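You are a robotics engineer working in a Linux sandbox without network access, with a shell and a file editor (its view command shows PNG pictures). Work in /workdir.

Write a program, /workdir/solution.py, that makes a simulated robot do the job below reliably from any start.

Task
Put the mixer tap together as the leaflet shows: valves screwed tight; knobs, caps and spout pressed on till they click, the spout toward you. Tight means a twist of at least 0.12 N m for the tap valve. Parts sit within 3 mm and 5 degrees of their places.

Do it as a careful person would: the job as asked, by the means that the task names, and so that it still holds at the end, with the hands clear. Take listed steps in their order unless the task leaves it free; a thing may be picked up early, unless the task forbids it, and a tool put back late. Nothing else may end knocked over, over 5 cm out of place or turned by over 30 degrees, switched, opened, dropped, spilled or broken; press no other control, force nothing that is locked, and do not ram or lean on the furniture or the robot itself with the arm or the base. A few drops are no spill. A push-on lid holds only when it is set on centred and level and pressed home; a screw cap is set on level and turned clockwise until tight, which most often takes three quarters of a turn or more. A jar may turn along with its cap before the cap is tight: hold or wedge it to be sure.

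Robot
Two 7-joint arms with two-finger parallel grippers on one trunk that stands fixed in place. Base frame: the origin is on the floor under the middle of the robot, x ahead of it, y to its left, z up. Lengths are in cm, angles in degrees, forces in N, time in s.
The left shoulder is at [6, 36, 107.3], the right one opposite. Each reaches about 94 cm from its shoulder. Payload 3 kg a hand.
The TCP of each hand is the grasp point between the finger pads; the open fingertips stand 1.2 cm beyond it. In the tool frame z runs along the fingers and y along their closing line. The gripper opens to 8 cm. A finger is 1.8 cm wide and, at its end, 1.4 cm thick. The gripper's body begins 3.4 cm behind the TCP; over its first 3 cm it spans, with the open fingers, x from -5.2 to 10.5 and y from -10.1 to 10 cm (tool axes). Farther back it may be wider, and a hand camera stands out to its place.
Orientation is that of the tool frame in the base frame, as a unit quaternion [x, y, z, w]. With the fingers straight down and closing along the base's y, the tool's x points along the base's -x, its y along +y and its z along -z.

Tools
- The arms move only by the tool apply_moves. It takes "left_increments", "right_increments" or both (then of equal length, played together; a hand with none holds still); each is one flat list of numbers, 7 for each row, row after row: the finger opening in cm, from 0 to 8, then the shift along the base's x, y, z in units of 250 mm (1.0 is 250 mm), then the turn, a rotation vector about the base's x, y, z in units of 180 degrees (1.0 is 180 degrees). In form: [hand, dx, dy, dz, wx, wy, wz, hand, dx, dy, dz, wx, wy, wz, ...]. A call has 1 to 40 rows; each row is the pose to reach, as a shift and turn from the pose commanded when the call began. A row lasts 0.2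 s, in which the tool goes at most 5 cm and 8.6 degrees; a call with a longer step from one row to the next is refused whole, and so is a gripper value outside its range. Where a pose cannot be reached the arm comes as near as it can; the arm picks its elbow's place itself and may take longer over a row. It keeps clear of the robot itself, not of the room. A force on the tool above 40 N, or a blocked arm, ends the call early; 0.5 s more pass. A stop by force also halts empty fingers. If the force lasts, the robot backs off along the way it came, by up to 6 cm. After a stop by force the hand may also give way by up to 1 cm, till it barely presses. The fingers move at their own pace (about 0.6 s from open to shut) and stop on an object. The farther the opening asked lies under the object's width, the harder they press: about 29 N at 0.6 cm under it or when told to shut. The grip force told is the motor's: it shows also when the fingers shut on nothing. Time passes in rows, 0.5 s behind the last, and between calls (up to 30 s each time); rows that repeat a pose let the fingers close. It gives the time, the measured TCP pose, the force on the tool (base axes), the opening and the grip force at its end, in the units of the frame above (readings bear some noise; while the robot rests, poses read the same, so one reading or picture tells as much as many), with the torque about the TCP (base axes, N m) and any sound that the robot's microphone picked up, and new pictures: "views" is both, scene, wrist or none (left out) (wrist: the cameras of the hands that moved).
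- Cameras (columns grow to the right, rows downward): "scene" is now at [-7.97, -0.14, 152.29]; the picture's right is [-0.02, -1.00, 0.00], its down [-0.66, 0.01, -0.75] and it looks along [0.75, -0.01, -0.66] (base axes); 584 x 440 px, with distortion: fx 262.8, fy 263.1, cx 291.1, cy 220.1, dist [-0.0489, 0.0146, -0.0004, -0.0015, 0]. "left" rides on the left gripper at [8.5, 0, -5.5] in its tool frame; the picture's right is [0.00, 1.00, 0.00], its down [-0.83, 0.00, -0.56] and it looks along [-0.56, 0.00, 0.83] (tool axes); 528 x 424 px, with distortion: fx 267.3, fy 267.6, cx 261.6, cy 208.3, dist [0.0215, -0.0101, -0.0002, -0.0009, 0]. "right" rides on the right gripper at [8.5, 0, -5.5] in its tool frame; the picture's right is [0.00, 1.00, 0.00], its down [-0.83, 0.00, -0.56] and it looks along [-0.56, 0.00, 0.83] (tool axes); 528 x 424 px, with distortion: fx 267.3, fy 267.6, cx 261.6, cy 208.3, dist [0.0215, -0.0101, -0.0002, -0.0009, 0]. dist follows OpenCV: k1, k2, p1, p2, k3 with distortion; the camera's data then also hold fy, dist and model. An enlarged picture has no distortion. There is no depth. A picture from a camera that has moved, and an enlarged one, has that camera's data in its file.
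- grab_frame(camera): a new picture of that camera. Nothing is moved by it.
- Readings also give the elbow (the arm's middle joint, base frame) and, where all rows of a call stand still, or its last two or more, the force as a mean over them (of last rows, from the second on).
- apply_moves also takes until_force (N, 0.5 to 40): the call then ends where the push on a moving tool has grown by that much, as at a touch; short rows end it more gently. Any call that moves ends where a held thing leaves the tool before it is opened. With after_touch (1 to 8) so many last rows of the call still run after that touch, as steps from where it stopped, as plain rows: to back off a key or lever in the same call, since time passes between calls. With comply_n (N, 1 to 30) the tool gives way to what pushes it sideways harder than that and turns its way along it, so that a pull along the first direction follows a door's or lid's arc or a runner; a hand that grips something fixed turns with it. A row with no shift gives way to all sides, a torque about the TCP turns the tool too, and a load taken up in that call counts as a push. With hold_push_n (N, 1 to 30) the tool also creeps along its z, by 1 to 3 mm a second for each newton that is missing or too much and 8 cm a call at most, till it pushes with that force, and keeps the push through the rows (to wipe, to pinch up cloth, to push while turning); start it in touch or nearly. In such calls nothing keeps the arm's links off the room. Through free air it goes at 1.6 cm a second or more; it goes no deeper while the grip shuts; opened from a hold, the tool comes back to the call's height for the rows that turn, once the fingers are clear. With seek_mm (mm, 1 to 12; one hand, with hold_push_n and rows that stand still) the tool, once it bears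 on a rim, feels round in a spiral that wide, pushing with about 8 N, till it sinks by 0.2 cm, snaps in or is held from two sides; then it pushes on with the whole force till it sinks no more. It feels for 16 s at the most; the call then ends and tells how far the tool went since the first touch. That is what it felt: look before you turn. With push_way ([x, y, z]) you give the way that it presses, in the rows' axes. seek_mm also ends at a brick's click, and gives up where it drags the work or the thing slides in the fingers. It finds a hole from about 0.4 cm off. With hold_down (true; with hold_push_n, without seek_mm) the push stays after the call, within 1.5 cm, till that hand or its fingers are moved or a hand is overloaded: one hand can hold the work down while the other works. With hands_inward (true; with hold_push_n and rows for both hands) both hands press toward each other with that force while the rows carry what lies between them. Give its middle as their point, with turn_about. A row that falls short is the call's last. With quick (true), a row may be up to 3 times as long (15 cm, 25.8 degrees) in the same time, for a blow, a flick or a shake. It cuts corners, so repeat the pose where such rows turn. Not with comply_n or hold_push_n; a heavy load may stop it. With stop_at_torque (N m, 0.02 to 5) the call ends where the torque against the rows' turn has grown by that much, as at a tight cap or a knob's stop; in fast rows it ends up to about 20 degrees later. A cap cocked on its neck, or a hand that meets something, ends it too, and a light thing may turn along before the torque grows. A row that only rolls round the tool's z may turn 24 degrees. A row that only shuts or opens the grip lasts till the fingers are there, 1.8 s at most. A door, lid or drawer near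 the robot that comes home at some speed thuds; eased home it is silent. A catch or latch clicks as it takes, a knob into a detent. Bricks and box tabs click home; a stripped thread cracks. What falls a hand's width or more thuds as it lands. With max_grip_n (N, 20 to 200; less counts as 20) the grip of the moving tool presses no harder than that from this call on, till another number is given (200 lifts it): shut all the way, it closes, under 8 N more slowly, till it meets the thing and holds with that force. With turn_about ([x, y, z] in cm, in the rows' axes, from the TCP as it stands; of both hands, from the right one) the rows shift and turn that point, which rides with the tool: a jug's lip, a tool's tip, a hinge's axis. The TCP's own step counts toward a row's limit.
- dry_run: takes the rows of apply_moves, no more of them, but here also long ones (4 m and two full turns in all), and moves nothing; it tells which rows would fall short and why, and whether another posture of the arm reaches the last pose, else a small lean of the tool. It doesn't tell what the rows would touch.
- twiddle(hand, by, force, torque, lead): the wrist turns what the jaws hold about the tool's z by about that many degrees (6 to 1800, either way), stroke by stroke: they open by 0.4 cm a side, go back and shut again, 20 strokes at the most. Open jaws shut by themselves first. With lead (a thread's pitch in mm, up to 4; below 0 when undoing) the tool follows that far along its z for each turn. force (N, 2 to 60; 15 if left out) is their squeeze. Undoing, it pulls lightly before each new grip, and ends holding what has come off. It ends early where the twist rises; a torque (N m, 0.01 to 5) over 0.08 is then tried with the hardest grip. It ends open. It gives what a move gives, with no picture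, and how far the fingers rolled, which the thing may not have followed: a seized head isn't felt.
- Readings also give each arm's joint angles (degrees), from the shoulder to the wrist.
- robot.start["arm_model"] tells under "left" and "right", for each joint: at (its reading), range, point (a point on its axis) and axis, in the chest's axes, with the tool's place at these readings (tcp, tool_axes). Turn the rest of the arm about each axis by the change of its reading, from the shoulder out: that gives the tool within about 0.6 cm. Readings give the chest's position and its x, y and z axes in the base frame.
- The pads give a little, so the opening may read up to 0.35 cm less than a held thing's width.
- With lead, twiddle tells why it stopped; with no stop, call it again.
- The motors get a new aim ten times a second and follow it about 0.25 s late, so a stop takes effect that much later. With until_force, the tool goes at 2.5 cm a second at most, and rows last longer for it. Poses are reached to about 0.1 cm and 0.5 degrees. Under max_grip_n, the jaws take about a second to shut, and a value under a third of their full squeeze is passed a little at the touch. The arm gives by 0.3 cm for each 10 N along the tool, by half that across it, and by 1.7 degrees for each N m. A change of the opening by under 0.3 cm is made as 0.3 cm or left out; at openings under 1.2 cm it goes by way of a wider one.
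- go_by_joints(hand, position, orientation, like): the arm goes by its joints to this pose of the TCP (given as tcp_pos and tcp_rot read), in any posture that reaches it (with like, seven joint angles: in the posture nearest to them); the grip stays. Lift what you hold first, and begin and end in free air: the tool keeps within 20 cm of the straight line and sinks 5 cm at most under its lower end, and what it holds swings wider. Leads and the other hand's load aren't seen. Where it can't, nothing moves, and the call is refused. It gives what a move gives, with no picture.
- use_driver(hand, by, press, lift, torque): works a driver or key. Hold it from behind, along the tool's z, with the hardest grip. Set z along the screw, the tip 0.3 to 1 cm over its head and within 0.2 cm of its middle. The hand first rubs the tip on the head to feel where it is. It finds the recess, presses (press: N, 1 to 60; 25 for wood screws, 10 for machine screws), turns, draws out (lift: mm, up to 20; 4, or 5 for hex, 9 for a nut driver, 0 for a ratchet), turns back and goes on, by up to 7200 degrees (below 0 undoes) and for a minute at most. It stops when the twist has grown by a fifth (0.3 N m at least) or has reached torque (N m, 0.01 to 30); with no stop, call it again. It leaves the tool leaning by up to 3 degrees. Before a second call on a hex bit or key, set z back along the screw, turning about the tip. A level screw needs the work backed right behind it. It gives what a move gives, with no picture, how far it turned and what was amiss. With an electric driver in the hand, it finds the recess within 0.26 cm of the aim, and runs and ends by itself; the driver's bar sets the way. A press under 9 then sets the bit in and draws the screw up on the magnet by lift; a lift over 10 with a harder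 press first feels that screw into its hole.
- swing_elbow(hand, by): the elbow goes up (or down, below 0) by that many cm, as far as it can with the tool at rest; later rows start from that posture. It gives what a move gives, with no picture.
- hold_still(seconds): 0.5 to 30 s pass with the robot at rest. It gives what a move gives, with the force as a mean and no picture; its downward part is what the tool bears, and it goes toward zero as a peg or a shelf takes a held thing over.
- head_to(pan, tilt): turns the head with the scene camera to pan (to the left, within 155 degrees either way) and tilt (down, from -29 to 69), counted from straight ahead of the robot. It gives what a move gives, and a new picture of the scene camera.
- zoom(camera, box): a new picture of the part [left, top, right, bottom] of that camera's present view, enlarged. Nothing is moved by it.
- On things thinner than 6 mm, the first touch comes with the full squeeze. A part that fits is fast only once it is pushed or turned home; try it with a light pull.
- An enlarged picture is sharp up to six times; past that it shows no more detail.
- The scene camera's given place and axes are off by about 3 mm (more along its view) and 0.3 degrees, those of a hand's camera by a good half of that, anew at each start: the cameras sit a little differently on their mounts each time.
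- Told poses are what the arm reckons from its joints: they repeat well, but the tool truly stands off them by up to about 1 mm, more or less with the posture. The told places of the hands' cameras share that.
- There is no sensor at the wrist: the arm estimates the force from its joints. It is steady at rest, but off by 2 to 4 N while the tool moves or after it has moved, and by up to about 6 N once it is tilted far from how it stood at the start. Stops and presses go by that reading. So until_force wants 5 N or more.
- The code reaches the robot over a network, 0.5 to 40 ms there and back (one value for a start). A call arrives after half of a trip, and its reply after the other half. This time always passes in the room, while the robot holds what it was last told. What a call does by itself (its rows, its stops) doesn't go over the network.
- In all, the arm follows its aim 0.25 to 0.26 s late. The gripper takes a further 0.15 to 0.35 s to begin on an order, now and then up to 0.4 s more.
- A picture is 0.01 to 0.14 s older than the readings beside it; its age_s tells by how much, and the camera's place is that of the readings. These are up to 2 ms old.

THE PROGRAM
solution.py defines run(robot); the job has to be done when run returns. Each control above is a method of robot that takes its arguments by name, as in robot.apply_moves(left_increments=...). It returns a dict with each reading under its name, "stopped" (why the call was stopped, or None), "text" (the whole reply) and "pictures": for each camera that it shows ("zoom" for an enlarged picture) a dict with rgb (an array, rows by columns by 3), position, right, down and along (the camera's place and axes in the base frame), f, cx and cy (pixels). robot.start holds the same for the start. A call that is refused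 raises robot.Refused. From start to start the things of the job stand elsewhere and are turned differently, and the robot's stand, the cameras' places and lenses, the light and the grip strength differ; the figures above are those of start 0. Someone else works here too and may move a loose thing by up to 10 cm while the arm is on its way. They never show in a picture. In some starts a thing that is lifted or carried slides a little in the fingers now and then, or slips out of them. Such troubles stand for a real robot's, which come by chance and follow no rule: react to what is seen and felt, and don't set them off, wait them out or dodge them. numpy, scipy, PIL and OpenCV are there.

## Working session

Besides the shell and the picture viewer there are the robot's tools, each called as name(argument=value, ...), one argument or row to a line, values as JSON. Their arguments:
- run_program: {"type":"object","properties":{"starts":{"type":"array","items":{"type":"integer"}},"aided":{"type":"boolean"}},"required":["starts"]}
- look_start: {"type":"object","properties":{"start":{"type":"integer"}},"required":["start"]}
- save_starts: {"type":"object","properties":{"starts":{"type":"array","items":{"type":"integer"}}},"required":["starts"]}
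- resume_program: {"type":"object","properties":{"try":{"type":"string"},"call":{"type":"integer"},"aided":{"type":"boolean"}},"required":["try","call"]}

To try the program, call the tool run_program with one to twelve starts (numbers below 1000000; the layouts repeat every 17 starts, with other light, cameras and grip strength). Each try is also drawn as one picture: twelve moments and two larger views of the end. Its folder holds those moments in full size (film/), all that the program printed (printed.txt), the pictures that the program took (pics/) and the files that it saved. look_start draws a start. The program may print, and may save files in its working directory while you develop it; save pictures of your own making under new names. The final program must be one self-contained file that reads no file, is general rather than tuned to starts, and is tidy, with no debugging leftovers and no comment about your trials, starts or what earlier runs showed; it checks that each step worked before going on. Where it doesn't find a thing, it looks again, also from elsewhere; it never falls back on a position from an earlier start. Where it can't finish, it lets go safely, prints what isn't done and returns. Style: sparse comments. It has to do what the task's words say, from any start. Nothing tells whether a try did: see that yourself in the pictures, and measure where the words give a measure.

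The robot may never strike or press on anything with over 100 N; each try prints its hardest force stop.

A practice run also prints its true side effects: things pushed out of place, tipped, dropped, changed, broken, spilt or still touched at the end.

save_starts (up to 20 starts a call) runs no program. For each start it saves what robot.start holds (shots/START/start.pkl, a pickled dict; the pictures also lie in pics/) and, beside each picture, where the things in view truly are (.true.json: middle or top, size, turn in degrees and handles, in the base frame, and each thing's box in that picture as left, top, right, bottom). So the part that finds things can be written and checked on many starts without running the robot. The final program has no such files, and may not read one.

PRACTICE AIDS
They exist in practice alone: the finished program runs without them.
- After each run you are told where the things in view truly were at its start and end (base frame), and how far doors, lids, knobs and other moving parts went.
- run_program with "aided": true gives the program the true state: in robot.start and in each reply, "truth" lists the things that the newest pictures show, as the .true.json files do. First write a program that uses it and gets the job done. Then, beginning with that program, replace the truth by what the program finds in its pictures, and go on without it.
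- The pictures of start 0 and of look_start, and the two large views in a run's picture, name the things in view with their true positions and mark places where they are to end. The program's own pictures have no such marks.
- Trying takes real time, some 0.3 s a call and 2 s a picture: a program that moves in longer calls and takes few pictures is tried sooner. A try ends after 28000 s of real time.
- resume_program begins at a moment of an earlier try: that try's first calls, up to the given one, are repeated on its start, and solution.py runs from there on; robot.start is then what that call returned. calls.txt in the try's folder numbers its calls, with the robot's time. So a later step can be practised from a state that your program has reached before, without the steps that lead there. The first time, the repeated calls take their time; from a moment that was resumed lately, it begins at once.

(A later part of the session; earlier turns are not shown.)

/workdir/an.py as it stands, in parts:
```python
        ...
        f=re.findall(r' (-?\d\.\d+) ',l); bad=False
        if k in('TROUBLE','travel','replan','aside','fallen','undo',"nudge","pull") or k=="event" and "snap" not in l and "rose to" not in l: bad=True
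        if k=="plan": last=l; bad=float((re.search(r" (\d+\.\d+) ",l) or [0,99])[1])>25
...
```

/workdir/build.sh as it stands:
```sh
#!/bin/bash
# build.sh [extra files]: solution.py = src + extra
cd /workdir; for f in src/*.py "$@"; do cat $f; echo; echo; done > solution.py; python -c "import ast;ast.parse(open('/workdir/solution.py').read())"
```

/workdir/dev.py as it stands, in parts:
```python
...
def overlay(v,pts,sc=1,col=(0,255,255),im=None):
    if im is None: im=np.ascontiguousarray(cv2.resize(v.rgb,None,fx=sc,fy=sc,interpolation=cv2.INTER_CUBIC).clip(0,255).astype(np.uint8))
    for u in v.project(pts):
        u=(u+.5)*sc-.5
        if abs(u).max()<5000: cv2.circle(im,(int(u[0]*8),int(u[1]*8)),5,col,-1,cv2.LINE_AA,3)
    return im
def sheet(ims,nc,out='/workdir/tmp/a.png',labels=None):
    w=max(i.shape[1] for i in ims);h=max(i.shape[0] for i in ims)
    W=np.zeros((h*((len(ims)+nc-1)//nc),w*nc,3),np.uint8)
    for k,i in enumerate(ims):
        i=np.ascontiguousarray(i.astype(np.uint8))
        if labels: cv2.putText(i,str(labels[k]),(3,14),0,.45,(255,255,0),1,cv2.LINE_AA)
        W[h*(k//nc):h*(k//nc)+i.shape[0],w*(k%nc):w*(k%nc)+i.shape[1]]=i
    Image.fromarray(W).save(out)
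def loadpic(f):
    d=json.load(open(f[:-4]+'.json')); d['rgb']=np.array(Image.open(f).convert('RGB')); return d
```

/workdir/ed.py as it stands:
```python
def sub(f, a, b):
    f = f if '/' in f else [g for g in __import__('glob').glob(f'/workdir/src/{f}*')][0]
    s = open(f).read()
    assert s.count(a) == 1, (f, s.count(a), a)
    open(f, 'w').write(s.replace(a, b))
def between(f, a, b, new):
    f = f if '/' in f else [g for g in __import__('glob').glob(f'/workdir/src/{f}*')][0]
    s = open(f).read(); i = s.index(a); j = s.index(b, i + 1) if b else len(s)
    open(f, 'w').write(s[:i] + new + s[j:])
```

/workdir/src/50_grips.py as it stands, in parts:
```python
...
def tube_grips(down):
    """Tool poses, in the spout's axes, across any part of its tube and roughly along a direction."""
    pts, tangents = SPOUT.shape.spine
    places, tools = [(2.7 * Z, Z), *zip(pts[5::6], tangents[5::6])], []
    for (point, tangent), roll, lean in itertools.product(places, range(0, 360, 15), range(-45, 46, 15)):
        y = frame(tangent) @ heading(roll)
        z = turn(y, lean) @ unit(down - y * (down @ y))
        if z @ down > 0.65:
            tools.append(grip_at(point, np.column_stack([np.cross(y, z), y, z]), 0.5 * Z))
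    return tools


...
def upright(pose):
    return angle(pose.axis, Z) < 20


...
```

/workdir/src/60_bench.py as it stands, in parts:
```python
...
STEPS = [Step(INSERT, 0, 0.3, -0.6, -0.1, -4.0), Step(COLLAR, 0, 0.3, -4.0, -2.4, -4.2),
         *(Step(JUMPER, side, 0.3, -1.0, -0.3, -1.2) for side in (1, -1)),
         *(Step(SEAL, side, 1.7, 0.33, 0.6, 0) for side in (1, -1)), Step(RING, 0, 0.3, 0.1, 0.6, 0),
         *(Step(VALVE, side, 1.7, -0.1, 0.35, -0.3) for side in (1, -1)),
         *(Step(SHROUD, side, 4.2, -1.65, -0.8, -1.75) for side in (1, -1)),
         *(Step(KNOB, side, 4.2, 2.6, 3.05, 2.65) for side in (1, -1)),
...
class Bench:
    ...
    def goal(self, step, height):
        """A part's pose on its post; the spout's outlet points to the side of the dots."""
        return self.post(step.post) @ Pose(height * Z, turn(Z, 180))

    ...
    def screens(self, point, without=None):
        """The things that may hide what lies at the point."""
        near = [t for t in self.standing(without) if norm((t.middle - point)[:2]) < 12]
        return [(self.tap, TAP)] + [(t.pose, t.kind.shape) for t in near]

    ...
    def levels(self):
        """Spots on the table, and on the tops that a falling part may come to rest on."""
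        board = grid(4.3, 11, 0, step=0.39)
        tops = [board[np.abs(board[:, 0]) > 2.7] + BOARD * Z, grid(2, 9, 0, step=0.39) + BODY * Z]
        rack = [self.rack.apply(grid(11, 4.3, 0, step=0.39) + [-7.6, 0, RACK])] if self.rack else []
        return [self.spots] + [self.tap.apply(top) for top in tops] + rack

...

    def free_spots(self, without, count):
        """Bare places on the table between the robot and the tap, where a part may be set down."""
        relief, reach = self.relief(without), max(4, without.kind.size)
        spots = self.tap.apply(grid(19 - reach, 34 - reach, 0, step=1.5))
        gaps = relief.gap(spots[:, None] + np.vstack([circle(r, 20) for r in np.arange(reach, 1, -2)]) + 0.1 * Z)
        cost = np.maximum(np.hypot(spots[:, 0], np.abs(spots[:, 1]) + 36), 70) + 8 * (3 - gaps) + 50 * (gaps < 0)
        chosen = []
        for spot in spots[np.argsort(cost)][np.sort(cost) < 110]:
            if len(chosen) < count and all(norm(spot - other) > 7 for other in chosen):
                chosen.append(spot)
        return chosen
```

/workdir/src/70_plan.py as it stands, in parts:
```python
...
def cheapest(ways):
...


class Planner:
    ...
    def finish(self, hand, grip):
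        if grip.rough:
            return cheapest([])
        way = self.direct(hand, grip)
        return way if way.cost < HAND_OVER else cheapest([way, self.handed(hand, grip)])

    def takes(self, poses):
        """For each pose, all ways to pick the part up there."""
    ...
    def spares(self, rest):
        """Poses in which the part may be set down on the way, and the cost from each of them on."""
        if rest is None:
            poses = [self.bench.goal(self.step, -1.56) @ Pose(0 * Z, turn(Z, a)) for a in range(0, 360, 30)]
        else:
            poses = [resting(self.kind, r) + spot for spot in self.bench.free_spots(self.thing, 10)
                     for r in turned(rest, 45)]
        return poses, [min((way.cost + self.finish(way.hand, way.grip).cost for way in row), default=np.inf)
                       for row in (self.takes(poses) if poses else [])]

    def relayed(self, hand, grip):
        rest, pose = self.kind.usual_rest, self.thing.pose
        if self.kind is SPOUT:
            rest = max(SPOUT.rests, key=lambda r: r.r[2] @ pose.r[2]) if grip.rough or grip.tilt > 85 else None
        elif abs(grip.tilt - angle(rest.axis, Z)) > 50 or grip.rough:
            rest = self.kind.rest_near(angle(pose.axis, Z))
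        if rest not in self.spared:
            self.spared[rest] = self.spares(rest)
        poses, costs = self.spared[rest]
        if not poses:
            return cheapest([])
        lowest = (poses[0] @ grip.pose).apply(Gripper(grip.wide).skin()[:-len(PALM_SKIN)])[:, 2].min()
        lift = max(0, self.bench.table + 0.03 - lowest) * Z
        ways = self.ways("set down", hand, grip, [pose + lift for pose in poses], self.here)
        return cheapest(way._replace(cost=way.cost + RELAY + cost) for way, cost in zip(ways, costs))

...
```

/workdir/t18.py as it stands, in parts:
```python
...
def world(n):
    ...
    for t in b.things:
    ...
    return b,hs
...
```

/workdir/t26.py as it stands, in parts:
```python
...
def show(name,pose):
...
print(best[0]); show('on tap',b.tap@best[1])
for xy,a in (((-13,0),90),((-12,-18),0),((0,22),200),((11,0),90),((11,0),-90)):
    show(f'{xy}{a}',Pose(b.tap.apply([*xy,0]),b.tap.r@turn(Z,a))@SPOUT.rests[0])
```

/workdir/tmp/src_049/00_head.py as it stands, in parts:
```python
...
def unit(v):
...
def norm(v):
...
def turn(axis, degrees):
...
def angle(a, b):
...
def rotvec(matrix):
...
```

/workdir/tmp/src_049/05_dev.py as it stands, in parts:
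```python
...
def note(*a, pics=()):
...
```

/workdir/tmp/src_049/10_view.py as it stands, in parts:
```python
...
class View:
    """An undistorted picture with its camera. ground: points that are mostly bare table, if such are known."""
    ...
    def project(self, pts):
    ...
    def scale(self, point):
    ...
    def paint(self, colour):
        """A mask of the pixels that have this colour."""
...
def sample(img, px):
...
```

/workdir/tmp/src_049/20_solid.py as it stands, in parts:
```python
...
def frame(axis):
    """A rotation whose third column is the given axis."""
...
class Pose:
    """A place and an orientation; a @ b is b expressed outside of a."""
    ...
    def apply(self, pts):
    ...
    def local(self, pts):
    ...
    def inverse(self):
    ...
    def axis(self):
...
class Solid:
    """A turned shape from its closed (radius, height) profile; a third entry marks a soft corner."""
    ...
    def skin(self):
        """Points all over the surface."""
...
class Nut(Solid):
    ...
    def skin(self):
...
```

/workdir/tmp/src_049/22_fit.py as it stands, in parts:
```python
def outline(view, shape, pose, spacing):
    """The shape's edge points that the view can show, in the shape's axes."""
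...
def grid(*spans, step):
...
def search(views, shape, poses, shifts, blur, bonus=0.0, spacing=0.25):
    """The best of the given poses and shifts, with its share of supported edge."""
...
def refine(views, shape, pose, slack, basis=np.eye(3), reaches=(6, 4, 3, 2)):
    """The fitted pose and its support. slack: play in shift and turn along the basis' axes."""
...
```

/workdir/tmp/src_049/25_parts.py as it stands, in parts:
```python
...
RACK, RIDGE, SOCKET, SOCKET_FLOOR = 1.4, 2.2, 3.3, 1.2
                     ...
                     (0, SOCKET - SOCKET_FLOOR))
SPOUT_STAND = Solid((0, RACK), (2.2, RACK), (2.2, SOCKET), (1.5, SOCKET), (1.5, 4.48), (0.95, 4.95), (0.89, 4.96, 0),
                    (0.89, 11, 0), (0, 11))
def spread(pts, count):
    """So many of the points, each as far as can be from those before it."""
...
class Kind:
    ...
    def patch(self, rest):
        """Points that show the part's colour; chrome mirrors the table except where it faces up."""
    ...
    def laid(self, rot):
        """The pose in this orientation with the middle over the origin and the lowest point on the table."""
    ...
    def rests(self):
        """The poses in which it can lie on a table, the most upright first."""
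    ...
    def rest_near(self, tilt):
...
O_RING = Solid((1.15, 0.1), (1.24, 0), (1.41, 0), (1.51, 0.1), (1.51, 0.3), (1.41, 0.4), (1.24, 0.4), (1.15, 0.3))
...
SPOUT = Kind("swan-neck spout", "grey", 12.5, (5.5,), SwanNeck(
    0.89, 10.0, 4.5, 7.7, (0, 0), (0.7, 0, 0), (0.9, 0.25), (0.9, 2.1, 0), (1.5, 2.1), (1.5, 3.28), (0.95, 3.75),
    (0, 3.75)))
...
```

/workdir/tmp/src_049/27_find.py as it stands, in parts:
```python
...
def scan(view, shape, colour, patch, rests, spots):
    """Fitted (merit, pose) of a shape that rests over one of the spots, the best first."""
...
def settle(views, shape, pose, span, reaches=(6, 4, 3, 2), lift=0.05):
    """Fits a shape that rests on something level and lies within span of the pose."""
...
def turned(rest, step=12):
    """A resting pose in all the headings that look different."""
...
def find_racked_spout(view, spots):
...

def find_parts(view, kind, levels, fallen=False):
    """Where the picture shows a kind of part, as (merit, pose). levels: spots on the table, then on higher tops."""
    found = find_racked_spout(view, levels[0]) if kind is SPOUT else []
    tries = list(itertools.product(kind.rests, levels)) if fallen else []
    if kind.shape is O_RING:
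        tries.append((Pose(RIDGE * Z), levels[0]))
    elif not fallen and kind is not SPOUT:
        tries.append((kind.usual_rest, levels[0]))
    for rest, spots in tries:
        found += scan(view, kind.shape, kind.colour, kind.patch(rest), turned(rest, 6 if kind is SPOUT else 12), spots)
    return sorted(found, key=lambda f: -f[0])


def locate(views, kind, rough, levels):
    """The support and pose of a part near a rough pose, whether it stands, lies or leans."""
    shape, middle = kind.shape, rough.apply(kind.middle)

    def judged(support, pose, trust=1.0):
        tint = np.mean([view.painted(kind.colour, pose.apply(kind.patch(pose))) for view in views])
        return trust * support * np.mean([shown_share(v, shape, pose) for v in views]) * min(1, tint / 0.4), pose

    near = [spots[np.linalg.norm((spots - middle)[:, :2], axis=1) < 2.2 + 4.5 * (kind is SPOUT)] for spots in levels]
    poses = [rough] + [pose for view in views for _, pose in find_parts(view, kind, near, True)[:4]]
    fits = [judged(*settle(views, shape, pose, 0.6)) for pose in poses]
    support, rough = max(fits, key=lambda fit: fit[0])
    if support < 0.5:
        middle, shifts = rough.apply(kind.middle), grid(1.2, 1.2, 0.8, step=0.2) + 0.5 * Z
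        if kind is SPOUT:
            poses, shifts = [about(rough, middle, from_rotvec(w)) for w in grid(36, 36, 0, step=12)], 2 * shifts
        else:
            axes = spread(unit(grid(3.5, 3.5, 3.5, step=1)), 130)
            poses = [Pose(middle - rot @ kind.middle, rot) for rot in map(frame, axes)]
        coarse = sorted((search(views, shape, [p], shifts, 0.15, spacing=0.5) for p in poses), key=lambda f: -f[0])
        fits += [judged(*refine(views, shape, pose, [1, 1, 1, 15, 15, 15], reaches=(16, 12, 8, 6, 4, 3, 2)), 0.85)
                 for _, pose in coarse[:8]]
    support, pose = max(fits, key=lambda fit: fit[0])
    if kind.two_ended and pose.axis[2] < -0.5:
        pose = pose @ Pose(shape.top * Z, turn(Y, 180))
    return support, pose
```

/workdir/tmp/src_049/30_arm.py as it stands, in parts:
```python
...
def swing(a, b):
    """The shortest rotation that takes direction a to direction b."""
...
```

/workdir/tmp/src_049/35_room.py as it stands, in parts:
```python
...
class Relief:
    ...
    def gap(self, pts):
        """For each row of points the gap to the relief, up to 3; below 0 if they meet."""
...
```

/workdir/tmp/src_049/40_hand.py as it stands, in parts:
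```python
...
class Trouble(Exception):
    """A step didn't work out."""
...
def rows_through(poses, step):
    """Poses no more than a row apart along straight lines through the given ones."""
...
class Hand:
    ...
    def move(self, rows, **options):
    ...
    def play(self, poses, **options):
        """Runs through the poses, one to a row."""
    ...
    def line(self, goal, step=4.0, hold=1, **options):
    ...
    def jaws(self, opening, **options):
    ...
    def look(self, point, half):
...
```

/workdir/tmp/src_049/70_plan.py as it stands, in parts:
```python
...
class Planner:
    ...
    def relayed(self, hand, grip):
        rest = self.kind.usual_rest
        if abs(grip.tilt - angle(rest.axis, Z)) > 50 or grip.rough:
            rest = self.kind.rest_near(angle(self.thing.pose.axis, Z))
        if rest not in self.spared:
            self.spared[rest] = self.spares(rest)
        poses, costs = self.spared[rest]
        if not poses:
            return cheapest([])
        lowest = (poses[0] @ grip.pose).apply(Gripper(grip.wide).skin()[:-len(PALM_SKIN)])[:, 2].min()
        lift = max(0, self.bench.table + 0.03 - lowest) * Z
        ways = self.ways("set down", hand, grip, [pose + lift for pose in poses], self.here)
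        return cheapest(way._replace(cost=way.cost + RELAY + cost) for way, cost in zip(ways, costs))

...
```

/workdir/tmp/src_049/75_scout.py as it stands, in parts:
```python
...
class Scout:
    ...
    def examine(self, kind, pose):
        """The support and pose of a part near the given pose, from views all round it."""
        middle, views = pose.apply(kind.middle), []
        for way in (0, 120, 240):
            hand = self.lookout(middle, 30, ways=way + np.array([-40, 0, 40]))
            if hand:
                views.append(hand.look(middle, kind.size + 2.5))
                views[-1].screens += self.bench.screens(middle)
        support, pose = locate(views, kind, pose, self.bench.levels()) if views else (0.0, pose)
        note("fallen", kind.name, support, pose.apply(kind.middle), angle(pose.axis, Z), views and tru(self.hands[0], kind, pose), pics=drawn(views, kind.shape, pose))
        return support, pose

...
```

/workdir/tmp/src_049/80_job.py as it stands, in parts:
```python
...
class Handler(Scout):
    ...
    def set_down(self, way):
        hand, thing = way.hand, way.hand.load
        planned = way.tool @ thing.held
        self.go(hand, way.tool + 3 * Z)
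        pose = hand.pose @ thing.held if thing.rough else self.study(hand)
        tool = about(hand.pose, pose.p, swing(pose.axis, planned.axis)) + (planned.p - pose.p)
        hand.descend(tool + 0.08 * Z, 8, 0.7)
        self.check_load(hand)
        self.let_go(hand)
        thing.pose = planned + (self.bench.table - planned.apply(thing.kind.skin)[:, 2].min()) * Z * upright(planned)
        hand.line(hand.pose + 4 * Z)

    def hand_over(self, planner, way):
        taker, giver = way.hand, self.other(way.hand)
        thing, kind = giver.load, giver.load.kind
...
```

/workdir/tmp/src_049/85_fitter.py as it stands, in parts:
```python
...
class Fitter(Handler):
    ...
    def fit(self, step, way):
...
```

View /workdir/tmp/a.png

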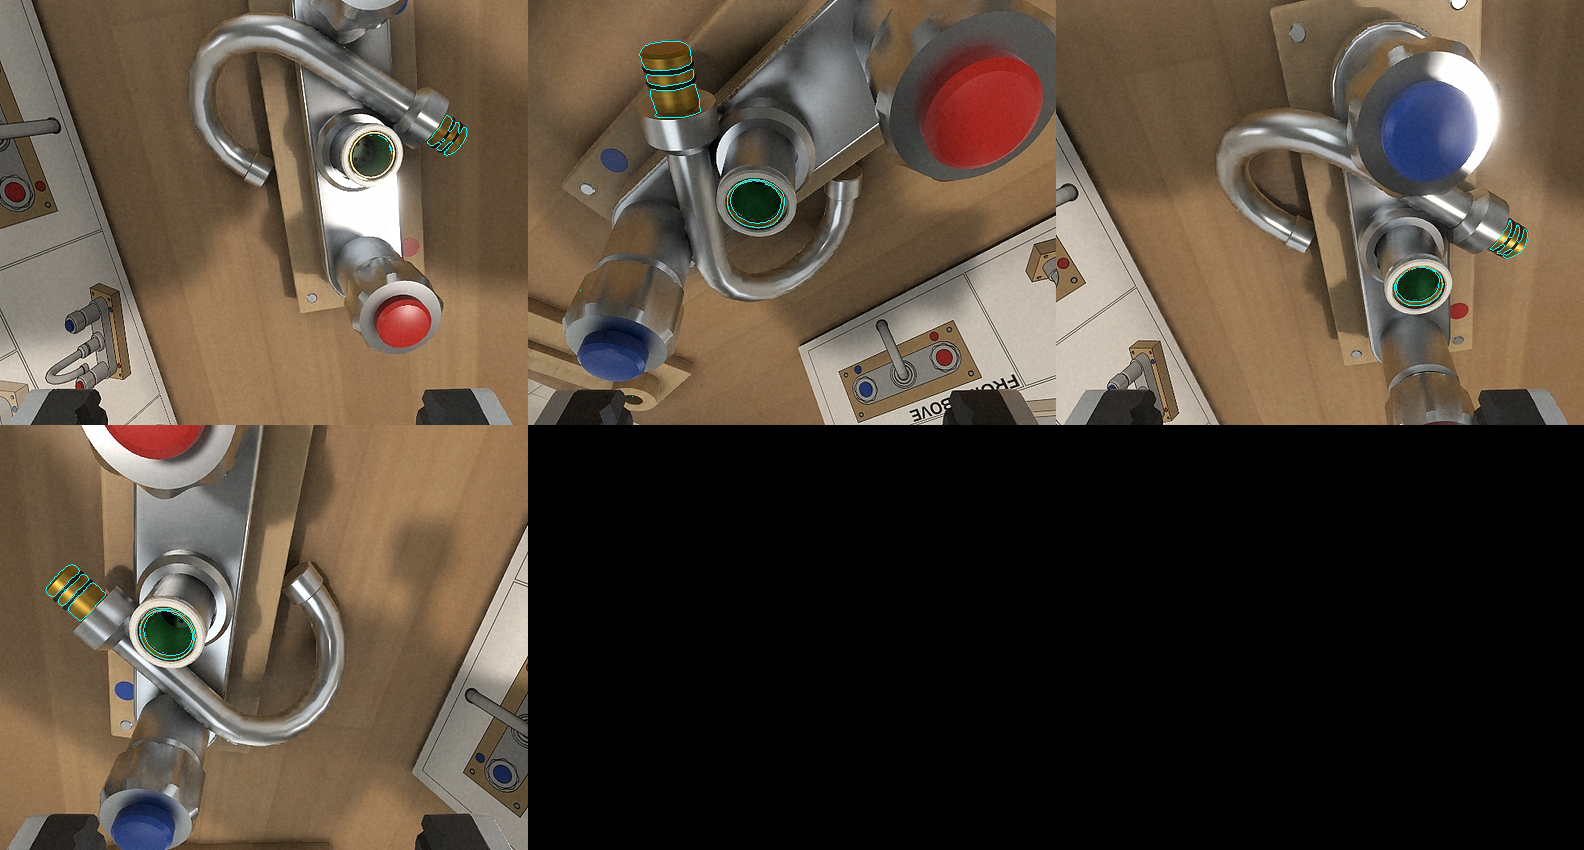

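```bash
cd /workdir && cp tmp/src_049/60_bench.py src/ && cat > tmp/e1.py <<'EOF'
import sys; sys.path.insert(0,'/workdir')
from ed import *
sub('60', "+ 8 * (3 - gaps)\n", "+ 8 * (3 - gaps) + 50 * (gaps < 0)\n")
sub('60', """    def free_spots(self""", """    def on_table(self, pts):
        return np.all(np.abs(self.tap.local(pts)[:, :2]) < [20, 35])

    def free_spots(self""")
sub('70', """                     for r in turned(rest, 45)]
""", """                     for r in turned(rest, 45)]
            skins = [pose.apply(self.kind.skin[::7]) + 0.1 * Z for pose in poses]
            poses = [p for p, skin in zip(poses, skins) if self.bench.on_table(skin) and self.here.gap(skin[None]) > 0]
""")
sub('25', """SPOUT_STAND =""", """SPOUT_LEG = Solid((0, 0), (0.7, 0, 0), (0.9, 0.25), (0.9, 2.1, 0), (1.5, 2.1), (1.5, 3.28), (0.95, 3.75),
                  (0.89, 3.76, 0), (0.89, 10, 0), (0, 10))
SPOUT_STAND =""")
between('27', "def find_parts(", "def locate(", '''def brass_share(view, point):
    """For each pixel, how much of a spigot-sized patch around it is brass."""
    return cv2.GaussianBlur(view.paint("brass"), (0, 0), 0.5 * view.scale(point))


def find_spigots(view, spots):
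    """Rough poses of a fallen spout, with their middles where a brass end shows."""
    shares, found = sample(brass_share(view, spots.mean(0)), view.project(spots + 1.5 * Z)), []
    while len(found) < 4 and shares.max(initial=0) > 0.25:
        spot = spots[shares.argmax()]
        found.append((0.2 + shares.max() / 5, SPOUT.rests[0] + spot))
        shares[np.linalg.norm(spots - spot, axis=1) < 4] = 0
    return found


def find_parts(view, kind, levels, fallen=False):
    """Where the picture shows a kind of part, as (merit, pose). levels: spots on the table, then on higher tops."""
    if kind is SPOUT:
        return find_racked_spout(view, levels[0]) + (find_spigots(view, levels[0]) if fallen else [])
    tries = list(itertools.product(kind.rests, levels)) if fallen else []
    if kind.shape is O_RING:
        tries.append((Pose(RIDGE * Z), levels[0]))
    elif not fallen:
        tries.append((kind.usual_rest, levels[0]))
    found = [f for rest, spots in tries for f in scan(view, kind.shape, kind.colour, kind.patch(rest), turned(rest), spots)]
    return sorted(found, key=lambda f: -f[0])


def locate_fallen_spout(views, near, table):
    """The support and pose of a spout whose brass end is near a point: first that end, then its leg, then its arch."""
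    cells = grid(7, 7, 5.5, step=0.3) + [*near[:2], table + 6.4]
    votes = sum(sample(brass_share(view, near), view.project(cells)) for view in views) - cells[:, 2] / 100
    end, fits = cells[votes.argmax()], [(0.0, Pose(near))]
    axes = [a for a in spread(unit(grid(5.5, 5.5, 5.5, step=1)), 500) if 0.3 < (end + 9 * a)[2] - table < 11]
    legs = [search(views, SPOUT_LEG, [Pose(end - a, frame(a))], grid(0.4, 0.4, 0.4, step=0.2), 0.2, spacing=0.5)
            for a in axes]
    for _, leg in sorted(legs, key=lambda leg: -leg[0])[:5]:
        _, leg = refine(views, SPOUT_LEG, leg, [1, 1, 1, 10, 10, 10], reaches=(12, 8, 6, 4, 3))
        poses = [leg @ Pose(0 * Z, turn(Z, a)) for a in range(0, 360, 6)]
        poses = [pose for pose in poses if pose.apply(SPOUT.shape.spine[0])[:, 2].min() > table - 0.5]
        if poses:
            _, pose = search(views, SPOUT.shape, poses, np.zeros((1, 3)), 0.25, spacing=0.5)
            fits.append(refine(views, SPOUT.shape, pose, [1, 1, 1, 10, 10, 10], reaches=(12, 8, 6, 4, 3, 2)))
    return max(fits, key=lambda fit: fit[0])


''')
sub('27', """    shape, middle = kind.shape, rough.apply(kind.middle)

    def judged""", """    shape, middle = kind.shape, rough.apply(kind.middle)
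    if kind is SPOUT and not upright(rough):
        return locate_fallen_spout(views, middle, levels[0][0, 2])

    def judged""")
sub('27', "< 2.2 + 4.5 * (kind is SPOUT)] for spots in levels]", "< 2.2] for spots in levels]")
sub('27', """    poses = [rough] + [pose for view in views for _, pose in find_parts(view, kind, near, True)[:4]]
    fits = [judged(*settle(views, shape, pose, 0.6)) for pose in poses]
""", """    poses = [pose for view in views if kind is not SPOUT for _, pose in find_parts(view, kind, near, True)[:4]]
    fits = [judged(*settle(views, shape, pose, 0.6)) for pose in [rough, *poses]]
""")
between('27', "    if support < 0.5:\n", "        coarse = ", """    if support < 0.5 and kind is not SPOUT:
        middle, shifts = rough.apply(kind.middle), grid(1.2, 1.2, 0.8, step=0.2) + 0.5 * Z
        axes = spread(unit(grid(3.5, 3.5, 3.5, step=1)), 130)
        poses = [Pose(middle - rot @ kind.middle, rot) for rot in map(frame, axes)]
""")
sub('75', "views.append(hand.look(middle, kind.size + 2.5))", "views.append(hand.look(middle, 17 if kind is SPOUT else kind.size + 2.5))")
EOF
python tmp/e1.py; grep -n " tap " runs/049_start50/notes.txt | head -1 | cut -c1-200; cat > t27.py <<'EOF'
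from t18 import *
b,hs=world(16); tap=Pose([76.02,9.96,73.99]); b.tap=tap; b.spots=tap.apply(grid(23,45,0,step=.39))
for st in STEPS[:-1]:
    t=next(t for t in b.things if t.kind is st.kind and t.loose); t.step=st; t.pose=b.goal(st,st.home)
t=b.things[-1]; t.pose=None
V=[View(loadpic(f'runs/049_start50/pics/{n}_zoom.png')) for n in (613,618,621,624)]
for n in (567,569,613):
    v=View(loadpic(f'runs/049_start50/pics/{n}_zoom.png')); print(n,[(round(m,2),p.apply(SPOUT.middle).round(1)) for m,p in find_spigots(v,b.spots)])
mid=find_spigots(V[0],b.spots)[0][1]
for v in V: v.screens=b.screens(mid.apply(SPOUT.middle))
t0=time.time(); s,p=locate(V[1:],SPOUT,mid,b.levels()); print(s,p.apply(SPOUT.middle),p.axis,time.time()-t0)
sheet([overlay(v,p.apply(outline(v,SPOUT.shape,p,.2)[0])) for v in V],4)
q=tap.inverse()@p; pickle.dump((q.p,q.r),open('tmp/ontap.pkl','wb'))
EOF
timeout 550 python t27.py
```

```text
13:13 tap 0.434 [76.101 10.124 74.337] [76.017  9.951 73.994] 0.079 [array([75.999,  9.972, 73.998]), array([76.043,  9.913, 74.008])]
567 [(np.float32(0.35), array([69.8, 12.2, 75.3])), (np.float32(0.27), array([78. , 15.7, 75.3]))]
569 [(np.float32(0.37), array([71.4, 11.8, 75.3]))]
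613 [(np.float32(0.37), array([69. , 10.6, 75.3]))]
0.29340776175073685 [78.448  8.703 78.288] [ 0.772 -0.635 -0.026] 42.2081356048584
```

View /workdir/tmp/a.png

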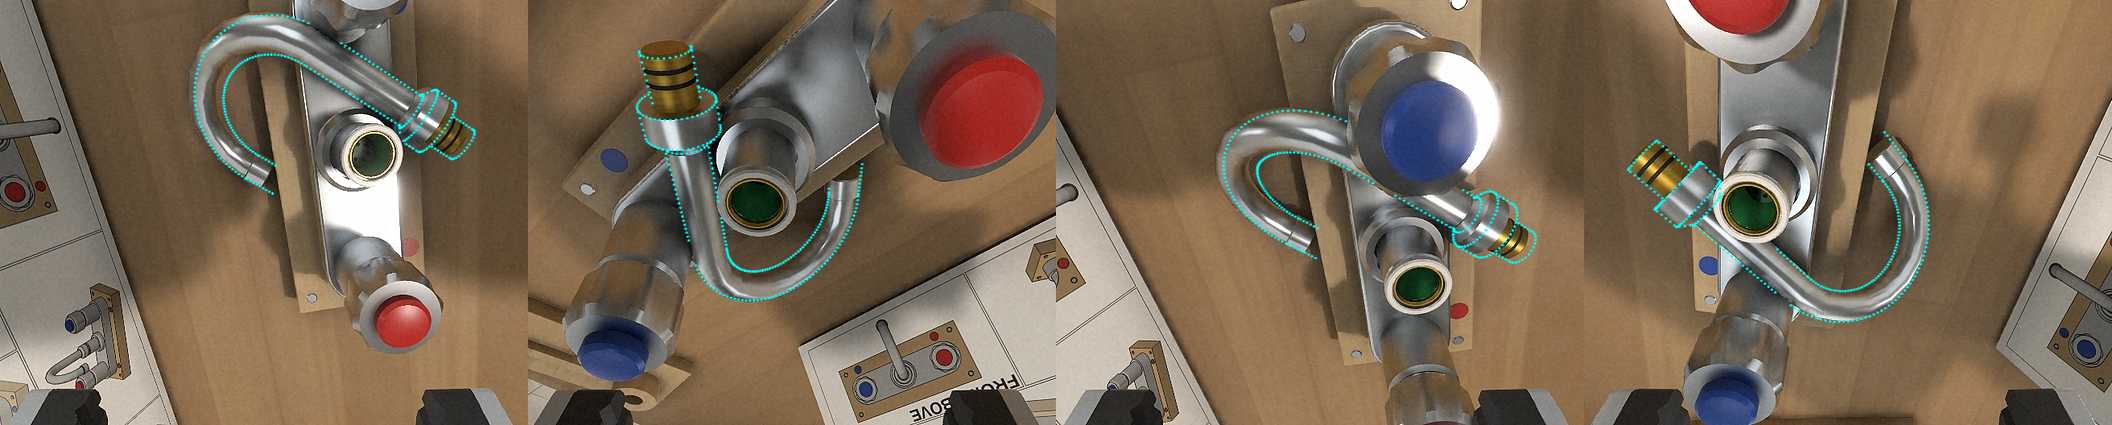

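```bash
cd /workdir && cat > tmp/e1.py <<'EOF'
import sys; sys.path.insert(0,'/workdir')
from ed import *
sub('27', """reaches=(12, 8, 6, 4, 3, 2)))
    return max(fits, key=lambda fit: fit[0])
""", """reaches=(12, 8, 6, 4, 3, 2)))
    support, pose = max(fits, key=lambda fit: fit[0])
    return support * min(1.3, 2 * votes.max()), pose
""")
sub('27', "for view in views) - cells[:, 2] / 100", "for view in views)\n    votes -= (cells[:, 2] - table) / 100")
s=open('/workdir/t26.py').read()
i=s.index('ax=unit'); j=s.index('for xy,a')
open('/workdir/t26.py','w').write(s[:i]+"show('on tap',b.tap@Pose(*pickle.load(open('tmp/ontap.pkl','rb'))))\n"+s[j:])
EOF
python tmp/e1.py; timeout 550 python t26.py 16 & timeout 550 python t26.py 3 > tmp/o3; wait; cat tmp/o3
```

```text
16 tap [75.942 10.213 74.   ] -0.17500495235038643 9.287250669600773 [array([-15., -10.,  -0.]), array([-15.,  -3.,   0.]), array([-15., -18.,   0.]), array([-15.,   5.,   0.]), array([-15., -26.,   0.]), array([ -7., -18.,  -0.]), array([-15.,  12.,  -0.]), array([-15.,  20.,   0.]), array([-8., 18.,  0.]), array([-15.,  27.,   0.])]
on tap inf 4
(-13, 0)90 28 right tilt93 rough=True at [9.  0.5 9.1] set down 21 23
(-12, -18)0 13 right tilt90 rough=False at [-0.   0.5  5.5] hand over 13 m60 9
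(0, 22)200 29 left tilt92 rough=True at [ 0.6  0.5 12.2] set down 22 25
(11, 0)90 inf 3
(11, 0)-90 inf 3
3 tap [65.145 -5.986 74.   ] -89.95959228602506 9.287250669600773 [array([-15., -30.,  -0.]), array([-12., -21.,   0.]), array([-12., -14.,   0.]), array([ -3., -19.,   0.]), array([ 10., -16.,   0.]), array([-12.,  -6.,  -0.]), array([12., -9., -0.]), array([-12.,   1.,  -0.]), array([12., -2.,  0.]), array([-12.,   9.,   0.])]
on tap 34 right tilt89 rough=True at [ 1.5  0.5 13.4] set down 21 35
(-13, 0)90 27 left tilt93 rough=True at [9.  0.5 9.1] set down 21 40
(-12, -18)0 13 left tilt90 rough=False at [0.  0.5 5.5] hand over 13 m60 8
(0, 22)200 inf 2
(11, 0)90 32 right tilt90 rough=True at [ 5.4  0.5 14.4] set down 21 28
(11, 0)-90 31 left tilt91 rough=True at [ 6.8  0.5 13.9] set down 21 25
```

```bash
cd /workdir && python - <<'EOF'
from ed import *
sub('50', "[(2.7 * Z, Z), *zip", "[(0.7 * Z, Z), *zip")
sub('50', "if z @ down > 0.65:", "if z @ down > 0.55:")
sub('50', "range(-45, 46, 15)", "range(-54, 55, 18)")
EOF
sed -i 's/^for xy,a in .*/for xy,a in (((11,0),90),((11,0),-90),((12,8),200)):/' t26.py; timeout 550 python t26.py 16 & timeout 550 python t26.py 0 > tmp/o3; wait; cat tmp/o3
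```

```text
16 tap [75.942 10.213 74.   ] -0.17500495235038643 9.287250669600773 [array([-15., -10.,  -0.]), array([-15.,  -3.,   0.]), array([-15., -18.,   0.]), array([-15.,   5.,   0.]), array([-15., -26.,   0.]), array([ -7., -18.,  -0.]), array([-15.,  12.,  -0.]), array([-15.,  20.,   0.]), array([-8., 18.,  0.]), array([-15.,  27.,   0.])]
on tap 434 left tilt92 rough=True at [-0.5  0.1  0.7] set down 422 22
(11, 0)90 inf 2
(11, 0)-90 inf 2
(12, 8)200 39 left tilt93 rough=True at [ 0.1  0.5 10.9] set down 22 22
0 tap [75.813  4.921 74.   ] -0.2015264567153595 9.287250669600773 [array([-15.,  -4.,  -0.]), array([-15., -12.,  -0.]), array([-15.,   3.,   0.]), array([-15., -20.,   0.]), array([-15.,  10.,   0.]), array([-15.,  18.,   0.]), array([-15.,  25.,  -0.]), array([-7., 18.,  0.]), array([12., -4.,  0.]), array([ -7., -16.,   0.])]
on tap 435 right tilt92 rough=True at [-0.4  0.2  0.7] set down 421 13
(11, 0)90 inf 2
(11, 0)-90 inf 2
(12, 8)200 36 left tilt75 rough=True at [0.  0.5 8.3] set down 22 17
```

```bash
cd /workdir && python - <<'EOF'
from ed import *
sub('70', """        rest, pose = self.kind.usual_rest, self.thing.pose
        if self.kind is SPOUT:
            rest = max(SPOUT.rests, key=lambda r: r.r[2] @ pose.r[2]) if grip.rough or grip.tilt > 85 else None
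        elif abs(grip.tilt - angle(rest.axis, Z)) > 50 or grip.rough:
            rest = self.kind.rest_near(angle(pose.axis, Z))
""", """        rest = self.kind.usual_rest
        if self.kind is SPOUT:
            rest = min(SPOUT.rests, key=lambda r: (r @ grip.pose).axis[2]) if grip.rough or grip.tilt > 85 else None
        elif abs(grip.tilt - angle(rest.axis, Z)) > 50 or grip.rough:
            rest = self.kind.rest_near(angle(self.thing.pose.axis, Z))
""")
sub('70', """            return cheapest([])
        lowest = (poses[0]""", """            return cheapest([])
        if self.kind is SPOUT and grip.rough:
            closing = (rest @ grip.pose).r[:, 1]
            poses = [pose @ rest.inverse() @ SPOUT.laid(swing(closing, closing * [1, 1, 0]) @ rest.r) for pose in poses]
        lowest = (poses[0]""")
sub('80', """upright(planned)
        hand.line(hand.pose + 4 * Z)
""", """upright(planned)
        hand.line(hand.pose + 4 * Z)
        if thing.kind is SPOUT and abs(planned.r[2, 1]) < 0.98:
            self.clue, thing.pose = thing.middle, None
""")
EOF
cat > x11.py <<'EOF'
# stress: simulated slips
import os
_RNG = np.random.default_rng(int.from_bytes(os.urandom(4), 'little'))
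_QUOTA, _follow = {}, Hand.follow
_P = 0.4
def _slipping(self, sweep, goal):
    t = self.load
    if t is not None and t not in _QUOTA: _QUOTA[t] = 2 if t.kind is SPOUT else int(_RNG.random() < _P)
    if t is not None and _QUOTA[t] > 0 and _RNG.random() < 0.8:
        rows = rows_through([self.pose, self.pose, *sweep, goal, goal], self.stride + 0.3)
        k = int(min(_RNG.choice([3, 5, 8, 3, 22, 10, 16, 28, 3, 5, 9, 3, 5, 15, 11, 5, 3, 3, 6, 10, 5, 6, 5, 6]), len(rows) - 1)) - 2
        k = max(k, 0)
        _QUOTA[t] -= 1
        if k > 6: self.play(rows[:k - 6]); rows = rows[k - 6:]; k = 6
        start, wide = self.pose, max(self.opening, 2.2 * t.kind.soft) + 1.2
        rows = (rows + rows[-1:] * 4)[:k + 4]
        self.move([[0 if i < k else wide, *((p.p - start.p) / 25), *(rotvec(p.r @ start.r.T) / 180)] for i, p in enumerate(rows)])
        self.jaws(wide); self.jaws(0); self.dropped = True
        note("DROP", t.kind.name, k, (self.pose @ t.held).p, self.opening)
        raise Trouble("dropped")
    return _follow(self, sweep, goal)
Hand.follow = _slipping
EOF
timeout 550 python t26.py 16 & timeout 550 python t26.py 0 > tmp/o3; wait; tail -4 tmp/o3; ./build.sh x11.py; sed -i "s/if k in('TROUBLE',/if k in('DROP','TROUBLE',/" an.py
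```

```text
16 tap [75.942 10.213 74.   ] -0.17500495235038643 9.287250669600773 [array([-15., -10.,  -0.]), array([-15.,  -3.,   0.]), array([-15., -18.,   0.]), array([-15.,   5.,   0.]), array([-15., -26.,   0.]), array([ -7., -18.,  -0.]), array([-15.,  12.,  -0.]), array([-15.,  20.,   0.]), array([-8., 18.,  0.]), array([-15.,  27.,   0.])]
on tap 34 left tilt92 rough=True at [-0.5  0.1  0.7] set down 21 25
(11, 0)90 inf 3
(11, 0)-90 inf 3
(12, 8)200 39 left tilt93 rough=True at [ 0.1  0.5 10.9] set down 22 28
on tap 34 left tilt92 rough=True at [-0.5  0.1  0.7] set down 21 22
(11, 0)90 inf 3
(11, 0)-90 inf 3
(12, 8)200 36 left tilt75 rough=True at [0.  0.5 8.3] set down 22 20
```

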